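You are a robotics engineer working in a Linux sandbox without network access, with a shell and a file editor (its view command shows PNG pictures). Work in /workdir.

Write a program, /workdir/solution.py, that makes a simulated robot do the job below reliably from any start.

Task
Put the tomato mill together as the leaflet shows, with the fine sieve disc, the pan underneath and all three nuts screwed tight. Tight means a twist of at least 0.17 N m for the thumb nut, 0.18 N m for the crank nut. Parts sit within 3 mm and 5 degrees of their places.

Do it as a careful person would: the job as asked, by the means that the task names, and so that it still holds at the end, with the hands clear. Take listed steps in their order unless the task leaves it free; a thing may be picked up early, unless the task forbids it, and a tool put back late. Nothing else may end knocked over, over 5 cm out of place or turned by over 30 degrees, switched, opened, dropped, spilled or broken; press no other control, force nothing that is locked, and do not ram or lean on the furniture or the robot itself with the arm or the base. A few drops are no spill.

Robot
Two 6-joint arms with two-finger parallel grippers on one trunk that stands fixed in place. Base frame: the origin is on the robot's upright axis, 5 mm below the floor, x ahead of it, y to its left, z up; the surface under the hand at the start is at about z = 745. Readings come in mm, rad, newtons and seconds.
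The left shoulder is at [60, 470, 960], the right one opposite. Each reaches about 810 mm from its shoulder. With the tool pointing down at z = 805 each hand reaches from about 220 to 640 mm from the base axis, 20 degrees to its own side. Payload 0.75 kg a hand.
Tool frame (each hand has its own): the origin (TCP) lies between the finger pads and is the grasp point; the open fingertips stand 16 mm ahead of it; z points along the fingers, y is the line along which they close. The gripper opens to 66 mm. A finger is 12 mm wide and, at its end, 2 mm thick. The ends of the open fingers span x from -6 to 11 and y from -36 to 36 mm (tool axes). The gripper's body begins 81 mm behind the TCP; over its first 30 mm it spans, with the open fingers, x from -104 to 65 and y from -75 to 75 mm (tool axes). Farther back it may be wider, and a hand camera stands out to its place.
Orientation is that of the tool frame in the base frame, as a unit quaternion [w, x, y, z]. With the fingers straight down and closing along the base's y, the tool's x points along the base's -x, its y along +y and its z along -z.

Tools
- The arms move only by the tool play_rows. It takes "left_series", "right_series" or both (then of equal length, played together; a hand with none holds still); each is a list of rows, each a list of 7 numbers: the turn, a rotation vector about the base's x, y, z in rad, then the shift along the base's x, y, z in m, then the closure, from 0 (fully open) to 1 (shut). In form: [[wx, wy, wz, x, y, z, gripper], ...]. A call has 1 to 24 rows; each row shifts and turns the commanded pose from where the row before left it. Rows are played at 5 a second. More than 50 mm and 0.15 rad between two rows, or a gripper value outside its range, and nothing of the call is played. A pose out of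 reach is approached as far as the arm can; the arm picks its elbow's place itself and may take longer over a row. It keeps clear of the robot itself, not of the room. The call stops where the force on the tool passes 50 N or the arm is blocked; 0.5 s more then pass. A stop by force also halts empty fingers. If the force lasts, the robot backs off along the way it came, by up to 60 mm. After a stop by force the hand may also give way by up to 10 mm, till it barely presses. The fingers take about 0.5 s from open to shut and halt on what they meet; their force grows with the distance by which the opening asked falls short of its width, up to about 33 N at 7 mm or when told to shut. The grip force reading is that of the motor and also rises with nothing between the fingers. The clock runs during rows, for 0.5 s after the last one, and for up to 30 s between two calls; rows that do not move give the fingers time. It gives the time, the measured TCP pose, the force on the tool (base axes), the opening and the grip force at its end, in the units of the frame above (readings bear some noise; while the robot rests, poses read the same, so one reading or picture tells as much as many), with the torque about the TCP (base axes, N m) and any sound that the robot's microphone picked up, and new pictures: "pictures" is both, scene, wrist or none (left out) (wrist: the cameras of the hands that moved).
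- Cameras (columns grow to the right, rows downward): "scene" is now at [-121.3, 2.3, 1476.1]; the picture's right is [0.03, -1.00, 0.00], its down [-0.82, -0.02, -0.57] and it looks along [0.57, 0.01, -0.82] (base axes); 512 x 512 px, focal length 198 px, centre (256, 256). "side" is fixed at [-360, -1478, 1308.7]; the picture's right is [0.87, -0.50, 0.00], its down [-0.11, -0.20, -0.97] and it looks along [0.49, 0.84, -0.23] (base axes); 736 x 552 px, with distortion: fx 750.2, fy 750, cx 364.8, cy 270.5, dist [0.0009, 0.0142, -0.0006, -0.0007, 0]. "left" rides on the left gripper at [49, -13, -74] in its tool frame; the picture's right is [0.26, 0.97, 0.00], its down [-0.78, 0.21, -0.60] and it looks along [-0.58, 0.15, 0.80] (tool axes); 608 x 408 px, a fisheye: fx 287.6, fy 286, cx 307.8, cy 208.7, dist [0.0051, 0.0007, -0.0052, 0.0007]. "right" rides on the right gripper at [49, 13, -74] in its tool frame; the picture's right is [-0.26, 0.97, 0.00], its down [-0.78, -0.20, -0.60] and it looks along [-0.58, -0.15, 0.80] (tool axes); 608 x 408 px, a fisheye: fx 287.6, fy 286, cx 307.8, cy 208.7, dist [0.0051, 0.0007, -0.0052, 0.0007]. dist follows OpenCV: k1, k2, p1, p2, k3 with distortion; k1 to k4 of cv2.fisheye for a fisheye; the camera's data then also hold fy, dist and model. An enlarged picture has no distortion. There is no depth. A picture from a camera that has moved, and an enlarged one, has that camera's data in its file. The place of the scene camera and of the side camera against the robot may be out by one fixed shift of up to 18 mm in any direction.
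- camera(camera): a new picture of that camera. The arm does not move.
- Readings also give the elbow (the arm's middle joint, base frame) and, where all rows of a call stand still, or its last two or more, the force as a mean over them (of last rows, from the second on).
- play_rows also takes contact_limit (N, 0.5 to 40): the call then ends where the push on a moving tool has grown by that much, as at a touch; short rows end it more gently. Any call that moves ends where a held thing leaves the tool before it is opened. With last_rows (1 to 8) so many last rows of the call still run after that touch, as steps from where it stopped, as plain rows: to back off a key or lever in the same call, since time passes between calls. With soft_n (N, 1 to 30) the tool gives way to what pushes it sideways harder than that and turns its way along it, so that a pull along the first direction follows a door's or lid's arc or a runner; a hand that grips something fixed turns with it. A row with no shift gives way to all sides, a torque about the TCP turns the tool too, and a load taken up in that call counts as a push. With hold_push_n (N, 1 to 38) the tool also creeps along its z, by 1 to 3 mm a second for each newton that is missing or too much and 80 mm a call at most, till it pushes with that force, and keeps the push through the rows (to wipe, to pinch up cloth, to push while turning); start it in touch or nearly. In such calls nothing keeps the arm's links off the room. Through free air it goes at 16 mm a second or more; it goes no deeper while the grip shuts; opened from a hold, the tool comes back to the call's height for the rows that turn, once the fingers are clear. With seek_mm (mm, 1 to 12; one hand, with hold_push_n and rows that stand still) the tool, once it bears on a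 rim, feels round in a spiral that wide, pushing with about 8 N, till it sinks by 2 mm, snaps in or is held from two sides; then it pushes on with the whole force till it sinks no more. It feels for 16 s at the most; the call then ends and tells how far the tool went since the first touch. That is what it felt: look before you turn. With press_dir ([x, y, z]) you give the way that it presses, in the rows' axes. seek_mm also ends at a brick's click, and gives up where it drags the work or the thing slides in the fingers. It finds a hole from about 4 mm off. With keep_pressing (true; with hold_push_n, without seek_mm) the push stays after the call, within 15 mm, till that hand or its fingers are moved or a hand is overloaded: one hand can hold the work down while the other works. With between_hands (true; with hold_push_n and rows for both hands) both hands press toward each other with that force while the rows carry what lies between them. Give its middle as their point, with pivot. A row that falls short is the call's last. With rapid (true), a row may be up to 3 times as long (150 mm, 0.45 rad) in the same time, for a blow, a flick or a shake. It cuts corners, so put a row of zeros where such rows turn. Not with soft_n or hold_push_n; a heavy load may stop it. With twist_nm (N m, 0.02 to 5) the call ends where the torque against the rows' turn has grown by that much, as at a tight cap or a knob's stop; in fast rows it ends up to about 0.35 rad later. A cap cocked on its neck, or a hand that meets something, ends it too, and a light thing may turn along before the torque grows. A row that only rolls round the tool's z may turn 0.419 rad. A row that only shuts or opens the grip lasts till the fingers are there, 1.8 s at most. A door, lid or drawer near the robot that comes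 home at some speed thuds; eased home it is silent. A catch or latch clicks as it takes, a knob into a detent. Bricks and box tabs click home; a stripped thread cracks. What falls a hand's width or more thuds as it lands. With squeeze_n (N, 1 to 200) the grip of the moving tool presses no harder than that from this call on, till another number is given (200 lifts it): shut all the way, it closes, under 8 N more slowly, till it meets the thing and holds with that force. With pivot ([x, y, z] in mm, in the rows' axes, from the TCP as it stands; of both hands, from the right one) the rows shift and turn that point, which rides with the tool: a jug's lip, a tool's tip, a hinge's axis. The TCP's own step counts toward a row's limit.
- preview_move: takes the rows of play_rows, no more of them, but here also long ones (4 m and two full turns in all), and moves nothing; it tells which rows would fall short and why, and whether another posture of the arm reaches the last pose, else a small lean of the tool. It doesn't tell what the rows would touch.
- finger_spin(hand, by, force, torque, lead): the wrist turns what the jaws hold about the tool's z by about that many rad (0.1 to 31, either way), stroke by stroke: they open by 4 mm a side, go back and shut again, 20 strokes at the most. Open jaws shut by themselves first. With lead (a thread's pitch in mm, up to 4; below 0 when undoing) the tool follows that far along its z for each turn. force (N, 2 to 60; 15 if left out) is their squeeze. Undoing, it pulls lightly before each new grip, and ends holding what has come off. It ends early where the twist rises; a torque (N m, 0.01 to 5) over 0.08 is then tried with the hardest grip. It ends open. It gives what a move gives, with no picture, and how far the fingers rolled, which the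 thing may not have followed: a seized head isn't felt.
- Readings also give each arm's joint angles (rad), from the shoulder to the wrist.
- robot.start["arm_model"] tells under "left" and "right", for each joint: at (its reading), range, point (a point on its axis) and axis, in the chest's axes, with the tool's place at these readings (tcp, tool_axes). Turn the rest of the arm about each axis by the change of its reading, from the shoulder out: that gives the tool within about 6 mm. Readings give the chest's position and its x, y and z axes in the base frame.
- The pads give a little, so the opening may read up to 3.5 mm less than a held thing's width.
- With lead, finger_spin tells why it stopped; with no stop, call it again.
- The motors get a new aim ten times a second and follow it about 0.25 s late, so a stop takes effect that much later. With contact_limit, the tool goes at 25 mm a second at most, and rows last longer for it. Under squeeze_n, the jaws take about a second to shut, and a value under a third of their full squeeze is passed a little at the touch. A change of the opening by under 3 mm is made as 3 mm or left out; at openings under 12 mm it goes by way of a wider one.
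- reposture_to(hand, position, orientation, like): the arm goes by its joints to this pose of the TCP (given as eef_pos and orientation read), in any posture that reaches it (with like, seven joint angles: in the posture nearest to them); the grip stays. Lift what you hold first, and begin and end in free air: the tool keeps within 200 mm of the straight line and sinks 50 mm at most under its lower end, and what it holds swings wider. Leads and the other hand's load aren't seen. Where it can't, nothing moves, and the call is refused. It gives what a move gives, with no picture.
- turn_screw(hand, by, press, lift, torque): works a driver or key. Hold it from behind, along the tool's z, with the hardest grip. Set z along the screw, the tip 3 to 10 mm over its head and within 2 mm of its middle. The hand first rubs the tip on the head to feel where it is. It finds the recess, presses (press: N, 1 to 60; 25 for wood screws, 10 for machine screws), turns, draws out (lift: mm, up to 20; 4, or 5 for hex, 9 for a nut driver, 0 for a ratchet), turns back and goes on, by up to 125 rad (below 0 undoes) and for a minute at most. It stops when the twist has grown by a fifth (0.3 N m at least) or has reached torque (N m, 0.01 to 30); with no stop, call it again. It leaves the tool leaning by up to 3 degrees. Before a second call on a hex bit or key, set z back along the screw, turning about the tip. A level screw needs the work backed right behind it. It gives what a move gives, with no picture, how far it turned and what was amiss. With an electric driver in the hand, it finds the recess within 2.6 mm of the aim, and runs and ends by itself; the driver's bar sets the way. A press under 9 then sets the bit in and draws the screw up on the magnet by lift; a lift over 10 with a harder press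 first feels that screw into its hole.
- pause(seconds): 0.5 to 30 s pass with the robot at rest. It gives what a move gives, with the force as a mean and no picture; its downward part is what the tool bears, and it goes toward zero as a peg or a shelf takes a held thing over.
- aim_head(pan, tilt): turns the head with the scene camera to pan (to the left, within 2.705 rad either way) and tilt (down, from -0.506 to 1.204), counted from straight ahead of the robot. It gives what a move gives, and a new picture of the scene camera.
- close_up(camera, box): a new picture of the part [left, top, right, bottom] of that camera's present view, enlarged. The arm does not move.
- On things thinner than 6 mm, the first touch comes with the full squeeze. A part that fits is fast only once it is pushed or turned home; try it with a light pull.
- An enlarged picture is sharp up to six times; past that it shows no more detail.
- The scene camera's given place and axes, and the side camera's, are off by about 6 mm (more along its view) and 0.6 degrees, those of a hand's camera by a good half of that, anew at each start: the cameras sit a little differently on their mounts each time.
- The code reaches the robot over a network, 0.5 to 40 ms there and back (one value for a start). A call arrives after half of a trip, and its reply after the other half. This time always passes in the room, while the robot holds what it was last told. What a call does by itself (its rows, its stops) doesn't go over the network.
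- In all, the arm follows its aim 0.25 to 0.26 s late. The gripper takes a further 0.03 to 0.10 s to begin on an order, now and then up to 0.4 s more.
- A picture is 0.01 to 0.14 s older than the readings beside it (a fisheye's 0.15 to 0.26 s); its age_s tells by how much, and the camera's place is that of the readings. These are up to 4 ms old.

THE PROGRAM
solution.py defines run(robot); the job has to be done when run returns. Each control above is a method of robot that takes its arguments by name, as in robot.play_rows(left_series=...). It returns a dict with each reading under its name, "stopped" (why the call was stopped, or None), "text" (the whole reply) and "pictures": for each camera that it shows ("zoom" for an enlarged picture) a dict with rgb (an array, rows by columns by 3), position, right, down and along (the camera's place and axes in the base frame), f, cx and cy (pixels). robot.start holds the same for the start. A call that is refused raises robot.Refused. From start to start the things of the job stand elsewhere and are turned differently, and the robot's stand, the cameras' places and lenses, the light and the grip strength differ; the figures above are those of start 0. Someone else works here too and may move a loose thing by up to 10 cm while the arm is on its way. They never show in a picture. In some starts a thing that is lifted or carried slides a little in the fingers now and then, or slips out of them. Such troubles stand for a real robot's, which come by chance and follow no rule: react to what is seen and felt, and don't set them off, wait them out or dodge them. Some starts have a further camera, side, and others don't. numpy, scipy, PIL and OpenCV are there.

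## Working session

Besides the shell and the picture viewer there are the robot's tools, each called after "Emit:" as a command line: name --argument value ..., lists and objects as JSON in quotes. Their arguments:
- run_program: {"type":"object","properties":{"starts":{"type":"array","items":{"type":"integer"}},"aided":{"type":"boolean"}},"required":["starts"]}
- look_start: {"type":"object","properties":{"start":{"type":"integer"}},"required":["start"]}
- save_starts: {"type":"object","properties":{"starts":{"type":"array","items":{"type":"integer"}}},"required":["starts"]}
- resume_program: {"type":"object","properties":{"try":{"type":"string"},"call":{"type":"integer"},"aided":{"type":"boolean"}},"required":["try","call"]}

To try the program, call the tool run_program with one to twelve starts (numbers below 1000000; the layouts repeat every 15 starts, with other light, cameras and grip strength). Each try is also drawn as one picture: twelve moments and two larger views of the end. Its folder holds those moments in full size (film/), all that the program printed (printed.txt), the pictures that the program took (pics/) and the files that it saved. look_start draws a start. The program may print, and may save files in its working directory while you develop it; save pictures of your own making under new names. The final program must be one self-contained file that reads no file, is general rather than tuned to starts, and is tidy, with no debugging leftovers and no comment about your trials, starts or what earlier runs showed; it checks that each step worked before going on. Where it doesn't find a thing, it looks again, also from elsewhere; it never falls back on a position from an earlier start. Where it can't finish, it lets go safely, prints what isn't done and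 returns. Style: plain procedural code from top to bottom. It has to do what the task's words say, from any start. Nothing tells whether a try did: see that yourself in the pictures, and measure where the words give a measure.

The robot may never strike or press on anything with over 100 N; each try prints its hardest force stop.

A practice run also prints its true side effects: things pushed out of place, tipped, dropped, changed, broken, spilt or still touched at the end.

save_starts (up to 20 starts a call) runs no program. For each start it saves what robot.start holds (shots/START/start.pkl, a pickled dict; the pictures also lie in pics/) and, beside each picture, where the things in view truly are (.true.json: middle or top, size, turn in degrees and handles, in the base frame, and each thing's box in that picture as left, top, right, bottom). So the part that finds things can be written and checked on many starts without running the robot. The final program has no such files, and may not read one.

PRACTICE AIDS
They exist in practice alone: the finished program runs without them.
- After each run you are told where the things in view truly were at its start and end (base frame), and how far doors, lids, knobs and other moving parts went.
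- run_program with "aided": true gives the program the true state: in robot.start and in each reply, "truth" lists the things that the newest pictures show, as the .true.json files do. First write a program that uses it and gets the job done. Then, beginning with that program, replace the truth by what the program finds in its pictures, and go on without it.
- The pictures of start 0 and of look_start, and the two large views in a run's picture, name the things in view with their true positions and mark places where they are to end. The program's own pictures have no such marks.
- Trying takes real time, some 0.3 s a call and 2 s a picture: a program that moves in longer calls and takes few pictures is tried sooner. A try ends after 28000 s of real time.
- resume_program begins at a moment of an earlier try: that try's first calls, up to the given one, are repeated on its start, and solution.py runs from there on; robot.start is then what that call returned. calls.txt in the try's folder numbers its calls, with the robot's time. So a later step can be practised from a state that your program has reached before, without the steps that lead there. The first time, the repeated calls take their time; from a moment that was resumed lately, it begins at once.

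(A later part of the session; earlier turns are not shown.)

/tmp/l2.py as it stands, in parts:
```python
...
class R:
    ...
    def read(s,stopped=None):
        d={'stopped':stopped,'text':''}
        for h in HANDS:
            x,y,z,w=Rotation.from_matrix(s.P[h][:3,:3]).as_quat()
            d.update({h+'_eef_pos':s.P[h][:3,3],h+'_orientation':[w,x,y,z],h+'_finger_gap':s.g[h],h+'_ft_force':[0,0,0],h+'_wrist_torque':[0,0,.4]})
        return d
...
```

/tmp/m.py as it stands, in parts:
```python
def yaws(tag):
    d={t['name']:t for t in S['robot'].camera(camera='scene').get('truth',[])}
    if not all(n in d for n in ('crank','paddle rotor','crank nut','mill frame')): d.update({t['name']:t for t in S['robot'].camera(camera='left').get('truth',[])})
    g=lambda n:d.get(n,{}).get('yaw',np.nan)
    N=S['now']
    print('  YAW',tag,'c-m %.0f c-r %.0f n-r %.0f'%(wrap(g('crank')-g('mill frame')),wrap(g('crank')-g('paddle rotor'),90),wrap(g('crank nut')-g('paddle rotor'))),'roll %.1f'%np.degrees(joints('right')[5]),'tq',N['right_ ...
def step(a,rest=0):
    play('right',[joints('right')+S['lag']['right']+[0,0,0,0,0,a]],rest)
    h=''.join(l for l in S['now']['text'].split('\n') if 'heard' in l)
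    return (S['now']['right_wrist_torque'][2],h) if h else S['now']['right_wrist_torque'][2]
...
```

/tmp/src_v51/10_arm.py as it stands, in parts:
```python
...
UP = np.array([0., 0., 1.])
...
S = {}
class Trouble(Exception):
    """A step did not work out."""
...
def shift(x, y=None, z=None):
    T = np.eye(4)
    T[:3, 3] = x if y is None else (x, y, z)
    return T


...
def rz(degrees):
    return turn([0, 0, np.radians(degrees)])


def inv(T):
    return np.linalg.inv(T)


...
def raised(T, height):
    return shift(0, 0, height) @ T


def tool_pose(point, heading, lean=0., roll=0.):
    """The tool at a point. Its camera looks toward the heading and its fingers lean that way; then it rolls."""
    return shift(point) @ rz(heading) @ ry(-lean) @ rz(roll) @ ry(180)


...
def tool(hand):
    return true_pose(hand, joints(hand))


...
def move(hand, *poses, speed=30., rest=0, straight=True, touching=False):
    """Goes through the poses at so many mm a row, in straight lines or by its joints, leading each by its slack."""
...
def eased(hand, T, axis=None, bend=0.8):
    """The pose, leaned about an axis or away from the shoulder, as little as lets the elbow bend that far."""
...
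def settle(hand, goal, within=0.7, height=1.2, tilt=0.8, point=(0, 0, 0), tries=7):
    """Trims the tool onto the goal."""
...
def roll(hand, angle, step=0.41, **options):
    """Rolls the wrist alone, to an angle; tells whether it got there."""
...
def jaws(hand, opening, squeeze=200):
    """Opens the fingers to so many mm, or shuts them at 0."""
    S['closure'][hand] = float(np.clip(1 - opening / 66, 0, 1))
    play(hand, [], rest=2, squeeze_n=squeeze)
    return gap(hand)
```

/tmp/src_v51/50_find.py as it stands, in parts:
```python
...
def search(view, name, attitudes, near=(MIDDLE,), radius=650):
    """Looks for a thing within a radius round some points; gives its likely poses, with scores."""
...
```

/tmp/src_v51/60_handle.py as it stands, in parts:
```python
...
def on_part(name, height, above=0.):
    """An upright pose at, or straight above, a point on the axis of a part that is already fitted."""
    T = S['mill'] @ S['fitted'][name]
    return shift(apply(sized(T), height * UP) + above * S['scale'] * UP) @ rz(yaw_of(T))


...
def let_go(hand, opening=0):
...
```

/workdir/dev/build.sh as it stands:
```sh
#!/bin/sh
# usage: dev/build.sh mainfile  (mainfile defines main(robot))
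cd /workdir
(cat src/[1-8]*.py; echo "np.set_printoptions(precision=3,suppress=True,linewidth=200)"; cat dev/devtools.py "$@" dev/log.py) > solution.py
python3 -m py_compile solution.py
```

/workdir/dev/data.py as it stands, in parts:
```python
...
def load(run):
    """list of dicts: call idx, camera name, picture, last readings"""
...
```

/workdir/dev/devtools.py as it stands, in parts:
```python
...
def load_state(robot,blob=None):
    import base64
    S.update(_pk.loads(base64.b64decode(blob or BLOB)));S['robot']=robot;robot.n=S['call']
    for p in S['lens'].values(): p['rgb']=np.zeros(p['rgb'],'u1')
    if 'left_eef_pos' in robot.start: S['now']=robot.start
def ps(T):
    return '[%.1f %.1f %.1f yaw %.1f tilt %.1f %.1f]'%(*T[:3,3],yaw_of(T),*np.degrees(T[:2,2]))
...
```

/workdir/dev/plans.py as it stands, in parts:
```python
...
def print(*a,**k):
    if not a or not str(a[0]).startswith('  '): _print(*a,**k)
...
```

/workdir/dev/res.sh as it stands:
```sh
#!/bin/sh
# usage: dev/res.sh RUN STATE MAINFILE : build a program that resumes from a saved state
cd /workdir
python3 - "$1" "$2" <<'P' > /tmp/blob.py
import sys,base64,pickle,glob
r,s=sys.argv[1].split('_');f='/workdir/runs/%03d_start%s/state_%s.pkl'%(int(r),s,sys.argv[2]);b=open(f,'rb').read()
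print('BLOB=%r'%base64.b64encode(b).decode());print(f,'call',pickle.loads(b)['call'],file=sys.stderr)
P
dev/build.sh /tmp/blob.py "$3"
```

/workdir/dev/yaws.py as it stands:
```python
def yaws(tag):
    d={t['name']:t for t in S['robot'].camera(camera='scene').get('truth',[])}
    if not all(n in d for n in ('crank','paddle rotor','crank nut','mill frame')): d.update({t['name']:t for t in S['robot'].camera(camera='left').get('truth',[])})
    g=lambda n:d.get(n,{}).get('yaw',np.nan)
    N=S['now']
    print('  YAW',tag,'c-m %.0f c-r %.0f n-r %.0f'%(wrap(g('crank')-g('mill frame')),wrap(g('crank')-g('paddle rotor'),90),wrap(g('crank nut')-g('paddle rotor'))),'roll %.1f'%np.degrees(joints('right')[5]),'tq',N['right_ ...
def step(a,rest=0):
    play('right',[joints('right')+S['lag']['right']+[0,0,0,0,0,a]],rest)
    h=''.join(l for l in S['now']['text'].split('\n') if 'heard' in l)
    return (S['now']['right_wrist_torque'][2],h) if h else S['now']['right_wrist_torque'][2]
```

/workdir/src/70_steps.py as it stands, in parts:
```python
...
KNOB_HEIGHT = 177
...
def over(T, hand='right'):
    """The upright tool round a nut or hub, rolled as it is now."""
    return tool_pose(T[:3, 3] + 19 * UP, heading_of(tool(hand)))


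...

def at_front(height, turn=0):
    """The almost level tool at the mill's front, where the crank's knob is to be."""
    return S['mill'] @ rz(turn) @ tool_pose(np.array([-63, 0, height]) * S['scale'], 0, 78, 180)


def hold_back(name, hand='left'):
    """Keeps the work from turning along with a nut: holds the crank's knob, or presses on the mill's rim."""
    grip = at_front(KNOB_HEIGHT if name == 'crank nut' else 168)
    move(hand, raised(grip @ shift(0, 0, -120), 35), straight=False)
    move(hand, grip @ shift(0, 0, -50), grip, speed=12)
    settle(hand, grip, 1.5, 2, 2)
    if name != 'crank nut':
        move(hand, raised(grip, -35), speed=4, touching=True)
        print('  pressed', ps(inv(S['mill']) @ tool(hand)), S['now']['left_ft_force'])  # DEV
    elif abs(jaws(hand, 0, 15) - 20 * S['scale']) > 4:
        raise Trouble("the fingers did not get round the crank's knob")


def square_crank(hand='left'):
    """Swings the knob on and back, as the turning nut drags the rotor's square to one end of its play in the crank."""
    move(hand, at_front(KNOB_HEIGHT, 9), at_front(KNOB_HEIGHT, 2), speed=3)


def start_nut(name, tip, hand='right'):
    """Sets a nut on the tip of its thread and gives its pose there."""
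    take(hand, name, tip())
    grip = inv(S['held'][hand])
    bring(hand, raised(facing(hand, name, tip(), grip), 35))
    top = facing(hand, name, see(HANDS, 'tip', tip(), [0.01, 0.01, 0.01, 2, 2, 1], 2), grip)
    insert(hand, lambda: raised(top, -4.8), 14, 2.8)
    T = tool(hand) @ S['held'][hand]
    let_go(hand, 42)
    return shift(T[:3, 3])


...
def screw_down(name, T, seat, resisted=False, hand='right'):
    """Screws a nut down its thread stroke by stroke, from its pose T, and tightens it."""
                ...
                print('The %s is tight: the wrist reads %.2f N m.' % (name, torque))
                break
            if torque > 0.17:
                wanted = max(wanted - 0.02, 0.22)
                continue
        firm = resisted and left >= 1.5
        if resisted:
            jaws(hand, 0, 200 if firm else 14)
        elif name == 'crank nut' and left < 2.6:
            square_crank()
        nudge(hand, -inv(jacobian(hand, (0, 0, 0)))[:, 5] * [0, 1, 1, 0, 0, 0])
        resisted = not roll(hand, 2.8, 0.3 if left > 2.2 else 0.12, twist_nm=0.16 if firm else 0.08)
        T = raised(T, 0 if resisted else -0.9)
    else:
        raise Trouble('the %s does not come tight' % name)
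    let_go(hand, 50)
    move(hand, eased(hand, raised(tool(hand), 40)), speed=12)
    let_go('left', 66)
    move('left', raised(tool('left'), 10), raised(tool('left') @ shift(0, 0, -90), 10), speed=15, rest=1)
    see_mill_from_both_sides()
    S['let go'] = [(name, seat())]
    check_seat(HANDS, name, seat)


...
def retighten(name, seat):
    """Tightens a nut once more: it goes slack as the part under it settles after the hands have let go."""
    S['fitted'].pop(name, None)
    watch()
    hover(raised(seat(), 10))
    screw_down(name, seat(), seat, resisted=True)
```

```bash
cd /workdir && ls runs/051_start61; grep -l -i "thud" runs/0[345]*/*.txt | head -3; grep -h -i -o ".\{40\}thud.\{20\}" runs/0[345]*/*.txt | head -3; grep -il "crack" runs/*/*.txt | grep -v xxx | head; grep -h -i -o ".\{0,30\}crack[^ ]*.\{0,20\}" runs/*/*.txt | sort | uniq -c | head; sed -n 1,60p dev/log.py
```

```text
calls.txt
film
film.png
log.pkl
out.txt
pics
printed.txt
solution.py
state_0.pkl
state_1.pkl
state_10.pkl
state_2.pkl
state_3.pkl
state_4.pkl
state_5.pkl
state_6.pkl
state_7.pkl
state_8.pkl
state_9.pkl
state_end.pkl
state_set10.pkl
state_set5.pkl
state_set6.pkl
state_set9.pkl
state_trouble0_0.pkl
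state_trouble1_0.pkl
state_trouble2_0.pkl
state_trouble2_1.pkl
state_trouble2_2.pkl
trace.txt
v_000.jpg
v_001.jpg
v_002.jpg
v_003.jpg
v_004.jpg
v_005.jpg
v_006.jpg
v_007.jpg
v_008.jpg
v_009.jpg
v_010.jpg
v_011.jpg
v_012.jpg
v_013.jpg
v_014.jpg
v_015.jpg
v_016.jpg
v_017.jpg
v_018.jpg
v_019.jpg
v_020.jpg
v_021.jpg
v_022.jpg
v_023.jpg
v_024.jpg
v_025.jpg
v_026.jpg
v_027.jpg
v_028.jpg
v_029.jpg
v_030.jpg
v_031.jpg
v_032.jpg
v_033.jpg
v_034.jpg
v_035.jpg
v_036.jpg
v_037.jpg
v_038.jpg
v_039.jpg
v_040.jpg
v_041.jpg
v_042.jpg
v_043.jpg
v_044.jpg
v_045.jpg
v_046.jpg
v_047.jpg
v_048.jpg
v_049.jpg
v_050.jpg
v_051.jpg
v_052.jpg
v_053.jpg
v_054.jpg
v_055.jpg
v_056.jpg
v_057.jpg
v_058.jpg
v_059.jpg
v_060.jpg
v_061.jpg
v_062.jpg
v_063.jpg
v_064.jpg
v_065.jpg
v_066.jpg
v_067.jpg
v_068.jpg
v_069.jpg
v_070.jpg
v_071.jpg
v_072.jpg
v_073.jpg
v_074.jpg
v_075.jpg
v_076.jpg
v_077.jpg
v_078.jpg
v_079.jpg
v_080.jpg
v_081.jpg
v_082.jpg
v_083.jpg
v_084.jpg
v_085.jpg
v_086.jpg
v_087.jpg
v_088.jpg
v_089.jpg
v_090.jpg
v_091.jpg
v_092.jpg
v_093.jpg
v_094.jpg
v_095.jpg
v_096.jpg
v_097.jpg
v_098.jpg
v_099.jpg
v_100.jpg
v_101.jpg
v_102.jpg
v_103.jpg
v_104.jpg
v_105.jpg
v_106.jpg
v_107.jpg
v_108.jpg
v_109.jpg
v_110.jpg
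v_111.jpg
v_112.jpg
v_113.jpg
v_114.jpg
v_115.jpg
v_116.jpg
v_117.jpg
v_118.jpg
v_119.jpg
v_120.jpg
v_121.jpg
v_122.jpg
v_123.jpg
v_124.jpg
v_125.jpg
v_126.jpg
v_127.jpg
v_128.jpg
v_129.jpg
v_130.jpg
v_131.jpg
v_132.jpg
v_133.jpg
v_134.jpg
v_135.jpg
v_136.jpg
v_137.jpg
v_138.jpg
v_139.jpg
v_140.jpg
v_141.jpg
v_142.jpg
v_143.jpg
v_144.jpg
v_145.jpg
v_146.jpg
v_147.jpg
v_148.jpg
v_149.jpg
v_150.jpg
v_151.jpg
v_152.jpg
v_153.jpg
v_154.jpg
v_155.jpg
v_156.jpg
v_157.jpg
v_158.jpg
v_159.jpg
v_160.jpg
v_161.jpg
v_162.jpg
v_163.jpg
v_164.jpg
v_165.jpg
v_166.jpg
v_167.jpg
v_168.jpg
v_169.jpg
v_170.jpg
v_171.jpg
v_172.jpg
v_173.jpg
v_174.jpg
v_175.jpg
v_176.jpg
v_177.jpg
v_178.jpg
v_179.jpg
v_180.jpg
v_181.jpg
v_182.jpg
v_183.jpg
v_184.jpg
v_185.jpg
v_186.jpg
v_187.jpg
v_188.jpg
v_189.jpg
v_190.jpg
v_191.jpg
v_192.jpg
v_193.jpg
v_194.jpg
v_195.jpg
v_196.jpg
v_197.jpg
v_198.jpg
v_199.jpg
v_200.jpg
v_201.jpg
v_202.jpg
v_203.jpg
v_204.jpg
v_205.jpg
v_206.jpg
v_207.jpg
v_208.jpg
v_209.jpg
v_210.jpg
v_211.jpg
v_212.jpg
v_213.jpg
v_214.jpg
v_215.jpg
v_216.jpg
v_217.jpg
v_218.jpg
v_219.jpg
v_220.jpg
v_221.jpg
v_222.jpg
v_223.jpg
v_224.jpg
v_225.jpg
v_226.jpg
v_227.jpg
v_228.jpg
v_229.jpg
v_230.jpg
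v_231.jpg
v_232.jpg
v_233.jpg
v_234.jpg
v_235.jpg
v_236.jpg
v_237.jpg
v_238.jpg
v_239.jpg
v_240.jpg
v_241.jpg
v_242.jpg
v_243.jpg
v_244.jpg
v_245.jpg
v_246.jpg
v_247.jpg
v_248.jpg
v_249.jpg
v_250.jpg
v_251.jpg
v_252.jpg
v_253.jpg
v_254.jpg
v_255.jpg
v_256.jpg
v_257.jpg
v_258.jpg
v_259.jpg
v_260.jpg
v_261.jpg
v_262.jpg
v_263.jpg
v_264.jpg
v_265.jpg
v_266.jpg
v_267.jpg
v_268.jpg
v_269.jpg
v_270.jpg
v_271.jpg
v_272.jpg
v_273.jpg
v_274.jpg
v_275.jpg
v_276.jpg
v_277.jpg
v_278.jpg
v_279.jpg
v_280.jpg
v_281.jpg
v_282.jpg
v_283.jpg
v_284.jpg
v_285.jpg
v_286.jpg
v_287.jpg
v_288.jpg
v_289.jpg
v_290.jpg
v_291.jpg
v_292.jpg
v_293.jpg
v_294.jpg
v_295.jpg
v_296.jpg
v_297.jpg
v_298.jpg
v_299.jpg
v_300.jpg
v_301.jpg
v_302.jpg
v_303.jpg
v_304.jpg
v_305.jpg
v_306.jpg
v_307.jpg
v_308.jpg
v_309.jpg
v_310.jpg
v_311.jpg
v_312.jpg
v_313.jpg
v_314.jpg
v_315.jpg
v_316.jpg
v_317.jpg
v_318.jpg
v_319.jpg
v_320.jpg
v_321.jpg
v_322.jpg
v_323.jpg
v_324.jpg
v_325.jpg
v_326.jpg
v_327.jpg
v_328.jpg
v_329.jpg
v_330.jpg
v_331.jpg
v_332.jpg
v_333.jpg
v_334.jpg
v_335.jpg
v_336.jpg
v_337.jpg
v_338.jpg
v_339.jpg
v_340.jpg
v_341.jpg
v_342.jpg
v_343.jpg
v_344.jpg
v_345.jpg
v_346.jpg
v_347.jpg
v_348.jpg
v_349.jpg
v_350.jpg
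v_351.jpg
v_352.jpg
v_353.jpg
v_354.jpg
v_355.jpg
v_356.jpg
v_357.jpg
v_358.jpg
v_359.jpg
v_360.jpg
v_361.jpg
v_362.jpg
v_363.jpg
v_364.jpg
v_365.jpg
v_366.jpg
v_367.jpg
v_368.jpg
v_369.jpg
v_370.jpg
v_371.jpg
v_372.jpg
v_373.jpg
v_374.jpg
v_375.jpg
v_376.jpg
v_377.jpg
v_378.jpg
v_379.jpg
v_380.jpg
v_381.jpg
v_382.jpg
v_383.jpg
v_384.jpg
v_385.jpg
v_386.jpg
v_387.jpg
v_388.jpg
v_389.jpg
v_390.jpg
v_391.jpg
v_392.jpg
v_393.jpg
v_394.jpg
v_395.jpg
v_396.jpg
v_397.jpg
v_398.jpg
v_399.jpg
views.pkl
import pickle as _pk, time as _tm
class _Log:
    def __init__(s, robot):
        s._r=robot; s.start=robot.start; s.Refused=robot.Refused; s.log=[('start',{},s._strip(robot.start))]; s.n=0
    def _strip(s,r):
        d={k:v for k,v in r.items() if k!='pictures'}
        d['pictures']={c:{k:v for k,v in p.items() if k!='rgb'} for c,p in (r.get('pictures') or {}).items()}
        return d
    def __getattr__(s,name):
        f=getattr(s._r,name)
        def g(**kw):
            s.n+=1
            try:
                r=f(**kw)
            except s.Refused as e:
                s.log.append((name,kw,{'refused':str(e)})); raise
            s.log.append((name,kw,s._strip(r)))
            return r
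        return g
    def save(s):
        _pk.dump(s.log,open('log.pkl','wb'))
def run(robot):
    R=_Log(robot)
    t=_tm.time()
    try:
        main(R)
    finally:
        R.save(); save_views(); save_state("end"); print('real',round(_tm.time()-t),'cpu',round(_tm.process_time()))
```

```bash
cd /workdir && python3 - <<'E'
import pickle,glob,re,collections
C=collections.Counter()
for f in glob.glob('runs/05[01]*/log.pkl')+glob.glob('runs/04[25]*/log.pkl'):
    for n,kw,r in pickle.load(open(f,'rb')):
        for l in r.get('text','').split('\n'):
            if re.search('thud|crack|click|sound|heard|microph',l,re.I): C[re.sub(r'[\d.]+','#',l)[:100]]+=1
print(C.most_common(10))
E
df -h /workdir | tail -1
```

```text
[('heard: thud', 1)]
/dev/vda        252G   21G   62G  25% /
```

```bash
cd /workdir; cat > dev/creep.py <<'E'
_grip_nut=grip_nut
def grip_nut(name,T,hand='right'):
    yaws('stroke end')
    return _grip_nut(name,T)
def square_crank(): pass
def hold_back(name,hand='left'):
    grip = at_front(KNOB_HEIGHT,4)
    move(hand, raised(grip @ shift(0, 0, -120), 35), straight=False)
    move(hand, grip @ shift(0, 0, -50), grip, speed=12)
    settle(hand, grip, 1.5, 2, 2)
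    jaws(hand,28)
_tighten=tighten
def test(tag):
    jaws('right',0,14); jaws('right',0)
    print('  TEST',tag,[step(0.015) for _ in range(9)]); yaws(tag)
    let_go('right',42)
def tighten():
    t=_tighten(); yaws('tightened')
    if t>0.3:
        let_go('right',42); let_go('left',66); S['robot'].pause(seconds=15); yaws('free'); jaws('left',28); test('paused free')
    return t
def main(robot):
    load_state(robot)
    name,seat='crank nut',lambda:on_part('crank',6,5.5)
    T=shift(tool('right')[:3,3]-19*UP)
    screw_down(name,T,seat)
    yaws('end')
E
cat dev/yaws.py dev/creep.py > /tmp/m.py; sh dev/res.sh 51_57 set9 /tmp/m.py
```

```text
/workdir/runs/051_start57/state_set9.pkl call 1140
```

Emit:
resume_program --try "051_start57" --call 1140 --aided true

```text
start 57: the program ran to its end; ended at 1770 s after 261 calls; force stops 0; side effects: none; picture: runs/054_start57/film.png
truly, at the start (base frame, mm): mill frame middle [637.0, 63.0, 833.0], turned -92.0 degrees; catch pan middle [625.0, 417.0, 780.0], turned -94.0 degrees; fine sieve disc middle [526.0, 277.0, 767.0], turned -94.0 degrees; paddle rotor middle [614.0, -142.0, 814.0], turned -92.0 degrees; coil spring middle [634.0, -280.0, 775.0], turned -92.0 degrees; cross bar middle [509.0, -192.0, 771.0], turned -92.0 degrees; crank middle [586.0, -239.0, 777.0], turned -92.0 degrees; thumb nut middle [448.0, -116.0, 764.0], turned -92.0 degrees; thumb nut middle [446.0, -185.0, 764.0], turned -92.0 degrees; crank nut middle [443.0, -258.0, 766.0], turned -92.0 degrees; crank board middle [544.0, -193.0, 762.0], turned -92.0 degrees; pan board middle [604.0, 345.0, 753.0], turned -94.0 degrees
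truly, at the end (base frame, mm): mill frame middle [287.0, -58.0, 833.0], turned 170.0 degrees; catch pan middle [294.0, -21.0, 779.0], turned 170.0 degrees; fine sieve disc middle [286.0, -58.0, 835.0], turned -137.0 degrees; paddle rotor middle [286.0, -58.0, 882.0], turned 157.0 degrees; coil spring middle [285.0, -58.0, 881.0], turned -180.0 degrees; cross bar middle [286.0, -59.0, 903.0], turned 170.0 degrees; crank middle [295.0, -30.0, 931.0], turned 162.0 degrees; thumb nut middle [376.0, -73.0, 914.0], turned -78.0 degrees; thumb nut middle [198.0, -42.0, 914.0], turned -42.0 degrees; crank nut middle [286.0, -58.0, 932.0], turned -108.0 degrees; crank board middle [545.0, -193.0, 762.0], turned -92.0 degrees; pan board middle [604.0, 345.0, 753.0], turned -94.0 degrees
The crank nut is tight: the wrist reads 0.32 N m.
real 592 cpu 7
```

```bash
cd /workdir && grep -v "see " runs/054_start57/out.txt | cut -c1-700 | sed 's/ FR .*//'
```

```text
1146   YAW stroke end c-m 1 c-r 0 n-r 142 roll -2.3 tq 0.03 tilt [0, 4] FL [-4.7, 4.5, 3.0]
1159   left 5.7 24.8 27.9
1162   YAW stroke end c-m -1 c-r 1 n-r -172 roll 160.1 tq 0.03 tilt [0, 4] FL [-4.3, 3.7, 3.6]
1175   left 4.8 24.8 27.9
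1178   YAW stroke end c-m -3 c-r 1 n-r -126 roll 160.2 tq 0.06 tilt [1, 4] FL [-4.4, 3.9, 3.0]
1193   left 4.2 24.8 27.9
1196   YAW stroke end c-m -3 c-r 2 n-r -80 roll 159.9 tq 0.12 tilt [0, 3] FL [-4.4, 3.7, 4.1]
1210   left 3.2 24.6 27.9
1213   YAW stroke end c-m -3 c-r 3 n-r -36 roll 159.9 tq -0.02 tilt [1, 2] FL [-4.1, 3.9, 3.5]
1225   left 2.4 24.8 27.9
1228   YAW stroke end c-m -3 c-r 3 n-r 12 roll 160.0 tq 0.03 tilt [0, 2] FL [-3.4, 3.1, 2.4]
1242   left 2.1 24.6 27.9
1247   YAW stroke end c-m -7 c-r 5 n-r 163 roll 57.6 tq -0.04 tilt [1, 1] FL [-0.5, -0.4, 0.4]
1262   left 1.4 24.4 27.9
1326   TIGHTEN [0.09, 0.12, 0.12, 0.08, 0.12, 0.08, 0.06, 0.05, 0.11, 0.14, 0.16, 0.16, 0.16, 0.15, 0.14, 0.19, 0.17, 0.14, 0.16, 0.19, 0.25, 0.24, 0.15, 0.25, 0.16, 0.23, 0.21, 0.26, 0.23, 0.19, 0.23, 0.29, 0.24, 0.22, 0.27, 0.2, 0.15, 0.18, 0.22, 0.15, 0.2, 0.16, 0.2, 0.23, 0.21, 0.22, 0.22, 0.21, 0.18, 0.24, 0.23, 0.2, 0.17, 0.18, 0.22, 0.19, 0.31, 0.24, 0.19, 0.28, 0.23, 0.25, 0.26] 1.075 23.9
1327   YAW tightened c-m -12 c-r 5 n-r 107 roll -96.0 tq 0.26 tilt [0, 0] FL [0.6, -0.6, -0.2]
1328   YAW stroke end c-m -12 c-r 5 n-r 107 roll -96.0 tq 0.26 tilt [0, 0] FL [0.6, -0.6, -0.2]
1343   left 0.9 24.6 27.9
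1363   TIGHTEN [0.14, 0.14, 0.2, 0.26, 0.28, 0.24, 0.31, 0.26, 0.26, 0.27, 0.28, 0.29, 0.34, 0.26, 0.34, 0.29, 0.27, 0.34, 0.35] 0.276 24.1
1364   YAW tightened c-m -12 c-r 6 n-r 96 roll -141.8 tq 0.35 tilt [0, 0] FL [1.2, -0.8, 0.6]
1372   YAW free c-m -8 c-r 6 n-r 96 roll -141.7 tq -0.01 tilt [0, 0] FL [-0.8, 0.5, 0.6]
1384   TEST paused free [0.04, 0.11, 0.23, 0.21, 0.24, 0.25, 0.3, 0.26, 0.31]
1385   YAW paused free c-m -13 c-r 5 n-r 95 roll -136.0 tq 0.31 tilt [1, 1] FL [0.3, 1.4, 0.3]
1388 The crank nut is tight: the wrist reads 0.32 N m.
1400   FITTED crank nut [-0.8 -0.7 176.7 yaw -14.6 tilt -0.1 -0.1] [ 0.  -1.5 -1.2]
1401   YAW end c-m -8 c-r 5 n-r 95 roll -136.3 tq -0.01 tilt [0, 0] FL [6.0, -4.0, -5.9]
1401 real 592 cpu 7
```

```bash
cd /workdir; cat > /tmp/ed4.py <<'E'
s=open('src/70_steps.py').read()
a=s.index('def at_front('); b=s.index('def start_nut(')
s=s[:a]+'''def at_front(height, turn=0):
    """The almost level tool at the mill's front, where the crank's knob is to be."""
    return S['mill'] @ rz(turn) @ tool_pose(np.array([-63, 0, height]) * S['scale'], 0, 78, 180)


def lead_knob(*turns, hand='left'):
    """Leads the crank's knob round without pinching it, and then leaves it some room between the fingers."""
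    jaws(hand, 23 * S['scale'])
    move(hand, *[at_front(KNOB_HEIGHT, turn) for turn in turns], speed=3)
    jaws(hand, 36)


def hold_back(name, hand='left'):
    """Keeps the work from turning along with a nut: presses on the mill's rim, or bars the way of the crank's knob."""
    grip = at_front(KNOB_HEIGHT if name == 'crank nut' else 168)
    move(hand, raised(grip @ shift(0, 0, -120), 35), straight=False)
    move(hand, grip @ shift(0, 0, -50), grip, speed=12)
    settle(hand, grip, 1.5, 2, 2)
    if name != 'crank nut':
        move(hand, raised(grip, -35), speed=4, touching=True)
        print('  pressed', ps(inv(S['mill']) @ tool(hand)), S['now']['left_ft_force'])  # DEV
    elif abs(jaws(hand, 0, 15) - 20 * S['scale']) > 4:
        raise Trouble("the fingers did not get round the crank's knob")
    else:
        lead_knob(10)


'''+s[b:]
s=s.replace("""        elif name == 'crank nut' and left < 2.6:
            square_crank()
""","""        elif name == 'crank nut' and left < 2.6:
            # The nut drags the rotor's square to one end of its play in the crank; a swing of the knob undoes that.
            lead_knob(20, 10)
""")
s=s.replace("""    move(hand, eased(hand, raised(tool(hand), 40)), speed=12)
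    let_go('left', 66)
""","""    move(hand, eased(hand, raised(tool(hand), 40)), speed=12)
    if name == 'crank nut':
        lead_knob(0)
    let_go('left', 66)
""")
open('src/70_steps.py','w').write(s)
E
python3 /tmp/ed4.py; sed -n '/^def let_go/,/^def [a-z_]*(/p' src/*.py; sed -n '/^def move/,/^def nudge/p' src/10_arm.py; cat > dev/creep.py <<'E'
_grip_nut=grip_nut
def grip_nut(name,T,hand='right'):
    yaws('stroke end')
    return _grip_nut(name,T)
_lk=lead_knob
def lead_knob(*a):
    _lk(*a); yaws('led %s'%(a,))
_tighten=tighten
def tighten():
    t=_tighten(); yaws('tightened')
    return t
def main(robot):
    load_state(robot)
    name,seat='crank nut',lambda:on_part('crank',6,5.5)
    T=shift(tool('right')[:3,3]-19*UP)
    screw_down(name,T,seat)
    yaws('end')
    retighten(name,seat)
    yaws('end')
E
cat dev/yaws.py dev/creep.py > /tmp/m.py; sh dev/res.sh 51_57 set9 /tmp/m.py
```

```text
def let_go(hand, opening=0):
    relax(hand)
    if hand in S['held']:
        S['let go'] = [(S['holding'][hand], tool(hand) @ S['held'].pop(hand))]
    jaws(hand, gap(hand) + 12)
    if opening:
        jaws(hand, opening)


def put_down(hand, T):
def move(hand, *poses, speed=30., rest=0, straight=True, touching=False):
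    """Goes through the poses at so many mm a row, in straight lines or by its joints, leading each by its slack."""
    last = tool(hand)
    path = [joints(hand)]
    for pose in poses:
        step, start = between(last, pose), path[-1]
        change = joints_for(hand, pose) - start
        angle = norm(step[:3]) if straight else abs(change).max()
        count = int(max(norm(step[3:]) / speed, angle / min(0.125, speed / 120))) + 1
        shares = list(np.arange(1, count + 1) / count)
        if norm(step[3:]) / count > 10:
            shares[-1:] = [1 - 0.4 / count, 1 - 0.1 / count, 1]
        path += [joints_for(hand, stepped(last, step * k)) if straight else start + change * k for k in shares]
        last = pose
    lead, aims = S['lag'][hand], []
    for before, q in zip(path, path[1:]):
        lead = np.clip(lead + (q - before) * [1, 6, 2, 1, 1, 1], *slack(q))
        aims.append(q + lead)
    play(hand, aims, rest)
    if not touching:
        S['lag'][hand] += 0.6 * (np.clip(S['lag'][hand], *slack(path[-1])) - S['lag'][hand])


def relax(hand):
    """Takes the push off what the hand touches."""
    q = joints(hand)
    play(hand, [q + slack(q).mean(0)])


def eased(hand, T, axis=None, bend=0.8):
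    """The pose, leaned about an axis or away from the shoulder, as little as lets the elbow bend that far."""
    axis = np.cross(unit((T[:3, 3] - SHOULDER[hand]) * [1, 1, 0]), UP) if axis is None else axis
    poses = [stepped(T, np.r_[axis * np.radians(lean), 0, 0, 0]) for lean in sorted(range(-70, 70, 2), key=abs)]
    poses = [pose for pose in poses if reachable(hand, pose)]
    if not poses:
        raise Trouble('the %s arm cannot reach there' % hand)
    return max(poses, key=lambda pose: min(joints_for(hand, pose)[2], bend))


def travel(hand, goal, height, speed=35.):
    """Goes up to a height over the table, across, and down to the goal."""
    start, end = (eased(hand, raised(T, max(S['table'] + height - T[2, 3], 0))) for T in (tool(hand), goal))
    if start[2, 3] > tool(hand)[2, 3] + 3:
        move(hand, start, speed=speed)
    move(hand, end, speed=speed, straight=False)
    if end[2, 3] > goal[2, 3]:
        move(hand, goal, speed=speed)


def jacobian(hand, point):
    here = tool(hand) @ shift(point)
    return np.array([between(here, true_pose(hand, joints(hand) + 1e-4 * e) @ shift(point)) / 1e-4
                     for e in np.eye(6)]).T


def correction(J, error, weights):
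    """The change of the joints that takes an error out. The shoulder sticks, so the others make it."""
    return np.linalg.lstsq(J * weights[:, None] * [1, 0, 1, 1, 1, 1], error * weights, rcond=1e-9)[0]


def nudge(hand, change):/workdir/runs/051_start57/state_set9.pkl call 1140
```

Emit:
resume_program --try "051_start57" --call 1140 --aided true

```text
start 57: the program crashed; ended at 1768 s after 248 calls; force stops 0; side effects: none; picture: runs/055_start57/film.png
truly, at the start (base frame, mm): mill frame middle [637.0, 63.0, 833.0], turned -92.0 degrees; catch pan middle [625.0, 417.0, 780.0], turned -94.0 degrees; fine sieve disc middle [526.0, 277.0, 767.0], turned -94.0 degrees; paddle rotor middle [614.0, -142.0, 814.0], turned -92.0 degrees; coil spring middle [634.0, -280.0, 775.0], turned -92.0 degrees; cross bar middle [509.0, -192.0, 771.0], turned -92.0 degrees; crank middle [586.0, -239.0, 777.0], turned -92.0 degrees; thumb nut middle [448.0, -116.0, 764.0], turned -92.0 degrees; thumb nut middle [446.0, -185.0, 764.0], turned -92.0 degrees; crank nut middle [443.0, -258.0, 766.0], turned -92.0 degrees; crank board middle [544.0, -193.0, 762.0], turned -92.0 degrees; pan board middle [604.0, 345.0, 753.0], turned -94.0 degrees
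truly, at the end (base frame, mm): mill frame middle [286.0, -61.0, 833.0], turned 170.0 degrees; catch pan middle [293.0, -24.0, 779.0], turned 170.0 degrees; fine sieve disc middle [285.0, -61.0, 835.0], turned -137.0 degrees; paddle rotor middle [285.0, -61.0, 882.0], turned 169.0 degrees; coil spring middle [285.0, -60.0, 881.0], turned -167.0 degrees; cross bar middle [285.0, -61.0, 903.0], turned 170.0 degrees; crank middle [288.0, -31.0, 931.0], turned 174.0 degrees; thumb nut middle [375.0, -76.0, 914.0], turned -77.0 degrees; thumb nut middle [197.0, -45.0, 914.0], turned -42.0 degrees; crank nut middle [285.0, -61.0, 932.0], turned -81.0 degrees; crank board middle [545.0, -193.0, 762.0], turned -92.0 degrees
The crank nut is tight: the wrist reads 0.32 N m.
real 633 cpu 8
Traceback (most recent call last):
  File "solution.py", line 1913, in run
    main(R)
    ~~~~^^^
  File "solution.py", line 1886, in main
    retighten(name,seat)
    ~~~~~~~~~^^^^^^^^^^^
  File "solution.py", line 1759, in retighten
    screw_down(name, seat(), seat, resisted=True)
    ~~~~~~~~~~^^^^^^^^^^^^^^^^^^^^^^^^^^^^^^^^^^^
  File "solution.py", line 1714, in screw_down
    T = grip_nut(name, T)
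  File "solution.py", line 1872, in grip_nut
    return _grip_nut(name,T)
  File "solution.py", line 1684, in grip_nut
    T = best_fit(views, name, [scanned(views[:1], name, T, 10), T], [0.1, 0.1, 0.1, 3, 3, 1], 0.5)[1]
        ~~~~~~~~^^^^^^^^^^^^^^^^^^^^^^^^^^^^^^^^^^^^^^^^^^^^^^^^^^^^^^^^^^^^^^^^^^^^^^^^^^^^^^^^^^
  File "solution.py", line 1046, in best_fit
    raise Trouble('the %s is not where it was expected' % name)
<run_path>.Trouble: the crank nut is not where it was expected
```

```bash
cd /workdir && grep -v "see " runs/055_start57/out.txt | cut -c1-700 | sed 's/ FL .*//'
```

```text
1149   YAW led (10,) c-m 5 c-r 0 n-r 142 roll -2.3 tq 0.01 tilt [0, 4]
1150   YAW stroke end c-m 5 c-r 0 n-r 142 roll -2.3 tq 0.01 tilt [0, 4]
1164   left 5.9 24.6 36.1
1167   YAW stroke end c-m -2 c-r 0 n-r -168 roll 160.0 tq 0.05 tilt [0, 5]
1181   left 4.9 24.8 36.3
1184   YAW stroke end c-m -2 c-r 1 n-r -123 roll 159.9 tq 0.09 tilt [1, 5]
1194   left 4.0 24.6 36.1
1197   YAW stroke end c-m -2 c-r 1 n-r -78 roll 160.1 tq 0.03 tilt [0, 5]
1210   left 3.2 24.8 36.1
1213   YAW stroke end c-m -1 c-r 3 n-r -33 roll 160.0 tq 0.1 tilt [1, 3]
1225   left 2.2 24.8 36.1
1229   YAW led (20, 10) c-m 13 c-r 0 n-r -48 roll -157.6 tq 0.0 tilt [0, 4]
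1232   YAW stroke end c-m 3 c-r 3 n-r 8 roll 160.3 tq 0.02 tilt [1, 3]
1246   left 1.5 24.8 36.3
1250   YAW led (20, 10) c-m 10 c-r 2 n-r 1 roll -157.4 tq 0.05 tilt [0, 2]
1254   YAW stroke end c-m -6 c-r 5 n-r 173 roll 54.7 tq 0.02 tilt [2, 2]
1266   left 0.9 25.0 36.3
1338   TIGHTEN [0.1, 0.11, 0.15, 0.12, 0.14, 0.08, 0.15, 0.04, 0.11, 0.11, 0.16, 0.1, 0.13, 0.13, 0.11, 0.1, 0.11, 0.12, 0.11, 0.08, 0.13, 0.18, 0.16, 0.13, 0.14, 0.12, 0.14, 0.16, 0.17, 0.13, 0.25, 0.19, 0.12, 0.25, 0.14, 0.18, 0.2, 0.14, 0.18, 0.15, 0.19, 0.18, 0.24, 0.17, 0.21, 0.26, 0.19, 0.18, 0.18, 0.25, 0.19, 0.15, 0.25, 0.21, 0.23, 0.26, 0.22, 0.17, 0.19, 0.21, 0.21, 0.22, 0.3, 0.26, 0.27, 0.27, 0.26, 0.22, 0.29, 0.33, 0.35] 1.245 24.6
1339   YAW tightened c-m -13 c-r 6 n-r 111 roll -86.2 tq 0.35 tilt [1, 1]
1339 The crank nut is tight: the wrist reads 0.32 N m.
1347   YAW led (0,) c-m 3 c-r 5 n-r 111 roll -86.3 tq 0.03 tilt [0, 0]
1355   FITTED crank nut [0.7 -1.0 176.1 yaw -14.6 tilt -0.7 -0.0] [ 0.5  0.  -0.6]
1356   YAW end c-m 3 c-r 5 n-r 111 roll -86.3 tq 0.04 tilt [0, 0]
1378   YAW led (10,) c-m 4 c-r 5 n-r 110 roll -2.7 tq 0.02 tilt [0, 0]
1379   YAW stroke end c-m 4 c-r 5 n-r 110 roll -2.7 tq 0.02 tilt [0, 0]
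1388 real 633 cpu 8
```

```bash
cd /workdir && grep "see " runs/055_start57/out.txt | tail -12 | cut -c1-160; sed -n '/^def best_fit/,/^def [a-z_]*(/p' src/*.py; sed -n '/^def in_the_way/,/^def [a-z_]*(/p' src/*.py; sed -n '/^def scanned/,/^def [a-z_]*(/p' src/*.py; sed -n 10,32p src/60_handle.py; ls runs/055_start57/v_*.jpg | tail -14 | xargs python3 dev/mont.py 5 0.35
```

```text
1238   see crank nut [20, 21] 0.59 0.58 [3.2 -3.6 176.6 yaw 99.5 tilt -0.0 0.0]
1241   see crank nut [22, 23] 0.64 0.63 [2.5 -1.3 177.3 yaw 99.5 tilt -0.0 0.0]
1260   see crank nut [24, 25] 0.56 0.59 [3.4 -2.3 176.2 yaw 99.5 tilt -0.0 0.0]
1263   see crank nut [26, 27] 0.57 0.63 [1.6 -0.7 176.7 yaw 99.5 tilt -0.0 0.0]
1352   see frame [28] 0.63 0.71 [287.6 -61.4 748.2 yaw -99.4 tilt -0.0 -0.0]
1353   see frame [29] 0.48 0.48 [287.3 -59.8 748.2 yaw -99.4 tilt -0.0 -0.0]
1355   see crank nut [30, 31] 0.81 0.83 [0.7 -1.0 176.1 yaw -14.6 tilt -0.7 -0.0]
1362   see frame [32] 0.79 0.79 [288.0 -60.0 748.5 yaw -99.5 tilt -0.0 -0.0]
1366   see frame [33] 0.80 0.80 [287.7 -61.4 748.2 yaw -99.4 tilt -0.0 -0.0]
1367   see frame [34] 0.58 0.59 [287.0 -60.1 748.2 yaw -99.4 tilt -0.0 -0.0]
1385   see crank nut [35, 36] 0.60 0.47 [0.3 -2.4 175.9 yaw -14.0 tilt -0.0 0.0]
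1388   see crank nut [37, 38] 0.49 0.50 [-1.2 -0.5 176.7 yaw -14.0 tilt -0.0 0.0]
def best_fit(views, name, guesses, spread, least=0.):
    """Fits a thing from several guesses, of which the first is preferred. Gives what fit gives."""
    window = {'frame': 2.5, 'spring': 0.8}.get(name, 1.5)
    fits = [fit(views, SHAPES[name], T, spread, in_the_way(name), window) for T in guesses]
    found, T = max(fits, key=lambda fitted: fitted[0] + (0.1 if name == 'spring' else 0.04) * (fitted is fits[0]))
    print('  see', name, [v['id'] for v in views], *['%.2f' % f for f, _ in fits], ps(T if name == 'frame' or norm((T - S['mill'])[:2, 3]) > 100 else inv(S['mill']) @ T))  # DEV
    if found < least:
        raise Trouble('the %s is not where it was expected' % name)
    return found, T


def scanned(views, name, T, reach, angle=0, levels=()):
def in_the_way(name):
    """What may hide a thing: the work, the parts in the hands and the one last let go."""
    loose = [(S['holding'][hand], tool(hand) @ T) for hand, T in S['held'].items()] + S['let go']
    things = the_work() + [(SHAPES[other], T) for other, T in loose]
    return [(shape, T) for shape, T in things if shape is not SHAPES[name]]


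def look_at(camera, name, T, margin):
def scanned(views, name, T, reach, angle=0, levels=()):
    """The likeliest pose of a thing within so many mm and degrees of a pose, or on other levels there."""
    poses = turned(T, [0] if name in ROUND else range(-angle, angle + 1, 2))
    poses += [raised(pose, z - T[2, 3]) for pose in poses for z in levels if abs(z - T[2, 3]) > 2]
    return scan(views, SHAPES[name], poses, reach, max(reach / 16, 0.5), in_the_way(name))[1]


def see(cameras, name, T, spread, reach=0, angle=0, least=0.4):
def on_mill(height, y=0.):
    return S['mill'] @ shift(0, y * S['scale'], height * S['scale'])


def on_part(name, height, above=0.):
    """An upright pose at, or straight above, a point on the axis of a part that is already fitted."""
    T = S['mill'] @ S['fitted'][name]
    return shift(apply(sized(T), height * UP) + above * S['scale'] * UP) @ rz(yaw_of(T))


def the_work():
    """The mill with the parts on it, and the robot's own platform beside it."""
    return ([(SHAPES[name], S['mill'] @ T) for name, T in dict(S['fitted'], frame=np.eye(4)).items()]
            + [(PLATFORM, shift(180, 0, 783))])


def in_the_way(name):
    """What may hide a thing: the work, the parts in the hands and the one last let go."""
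    loose = [(S['holding'][hand], tool(hand) @ T) for hand, T in S['held'].items()] + S['let go']
    things = the_work() + [(SHAPES[other], T) for other, T in loose]
    return [(shape, T) for shape, T in things if shape is not SHAPES[name]]
```

View /tmp/m.png

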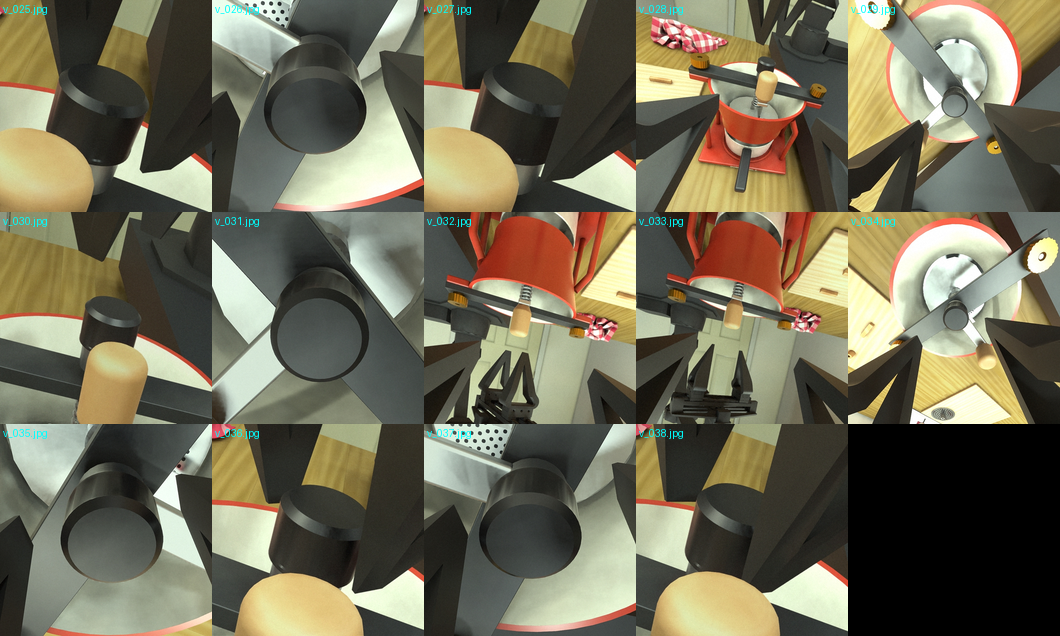

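```bash
cd /workdir; cat > dev/creep.py <<'E'
def lead_knob(*a):
    jaws('left',26)
class Done(Exception): pass
def tighten():
    yaws('seated')
    T=shift(tool('right')[:3,3]-19*UP)
    let_go('right',42); roll('right',0); settle('right',over(T),0.5,1.5,point=(0,0,10),tries=5); jaws('right',0,25)
    for cage,speed,press in ((23,0.41,0),(50,0.41,0),(50,0.1,0),(23,0.41,1),(50,0.1,1)):
        jaws('left',23)
        roll('right',-1.2,0.2); yaws('undone')
        jaws('left',cage)
        if press:
            move('right',raised(tool('right'),-22),speed=8,touching=True); yaws('pressed')
        for a in (-0.9,-0.6,0.):
            roll('right',a,speed); yaws('fwd %s %s %s %s'%(cage,speed,press,a))
        jaws('left',23); yaws('closed')
        if press:
            let_go('right',42); move('right',raised(over(T),8),speed=5); move('right',over(T),speed=5); settle('right',over(T),0.5,1.5,point=(0,0,10),tries=5); jaws('right',0,25)
    raise Done()
def main(robot):
    load_state(robot)
    name,seat='crank nut',lambda:on_part('crank',6,5.5)
    T=shift(tool('right')[:3,3]-19*UP)
    try: screw_down(name,T,seat)
    except Done: pass
E
cat dev/yaws.py dev/creep.py > /tmp/m.py; sh dev/res.sh 51_57 set9 /tmp/m.py
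```

```text
/workdir/runs/051_start57/state_set9.pkl call 1140
```

Emit:
resume_program --try "051_start57" --call 1140 --aided true

```text
start 57: the program ran to its end; ended at 1716 s after 204 calls; force stops 0; side effects: mill knob is still touched; picture: runs/056_start57/film.png
truly, at the start (base frame, mm): mill frame middle [637.0, 63.0, 833.0], turned -92.0 degrees; catch pan middle [625.0, 417.0, 780.0], turned -94.0 degrees; fine sieve disc middle [526.0, 277.0, 767.0], turned -94.0 degrees; paddle rotor middle [614.0, -142.0, 814.0], turned -92.0 degrees; coil spring middle [634.0, -280.0, 775.0], turned -92.0 degrees; cross bar middle [509.0, -192.0, 771.0], turned -92.0 degrees; crank middle [586.0, -239.0, 777.0], turned -92.0 degrees; thumb nut middle [448.0, -116.0, 764.0], turned -92.0 degrees; thumb nut middle [446.0, -185.0, 764.0], turned -92.0 degrees; crank nut middle [443.0, -258.0, 766.0], turned -92.0 degrees; crank board middle [544.0, -193.0, 762.0], turned -92.0 degrees; pan board middle [604.0, 345.0, 753.0], turned -94.0 degrees
truly, at the end (base frame, mm): mill frame middle [290.0, -55.0, 833.0], turned 171.0 degrees; catch pan middle [296.0, -18.0, 779.0], turned 171.0 degrees; fine sieve disc middle [289.0, -55.0, 835.0], turned -136.0 degrees; paddle rotor middle [290.0, -55.0, 882.0], turned 171.0 degrees; coil spring middle [290.0, -55.0, 881.0], turned -165.0 degrees; cross bar middle [289.0, -56.0, 903.0], turned 171.0 degrees; crank middle [296.0, -26.0, 931.0], turned 168.0 degrees; thumb nut middle [379.0, -69.0, 914.0], turned -77.0 degrees; thumb nut middle [201.0, -41.0, 914.0], turned -41.0 degrees; crank nut middle [290.0, -55.0, 932.0], turned -16.0 degrees; crank board middle [545.0, -193.0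, 762.0], turned -92.0 degrees
real 464 cpu 5
```

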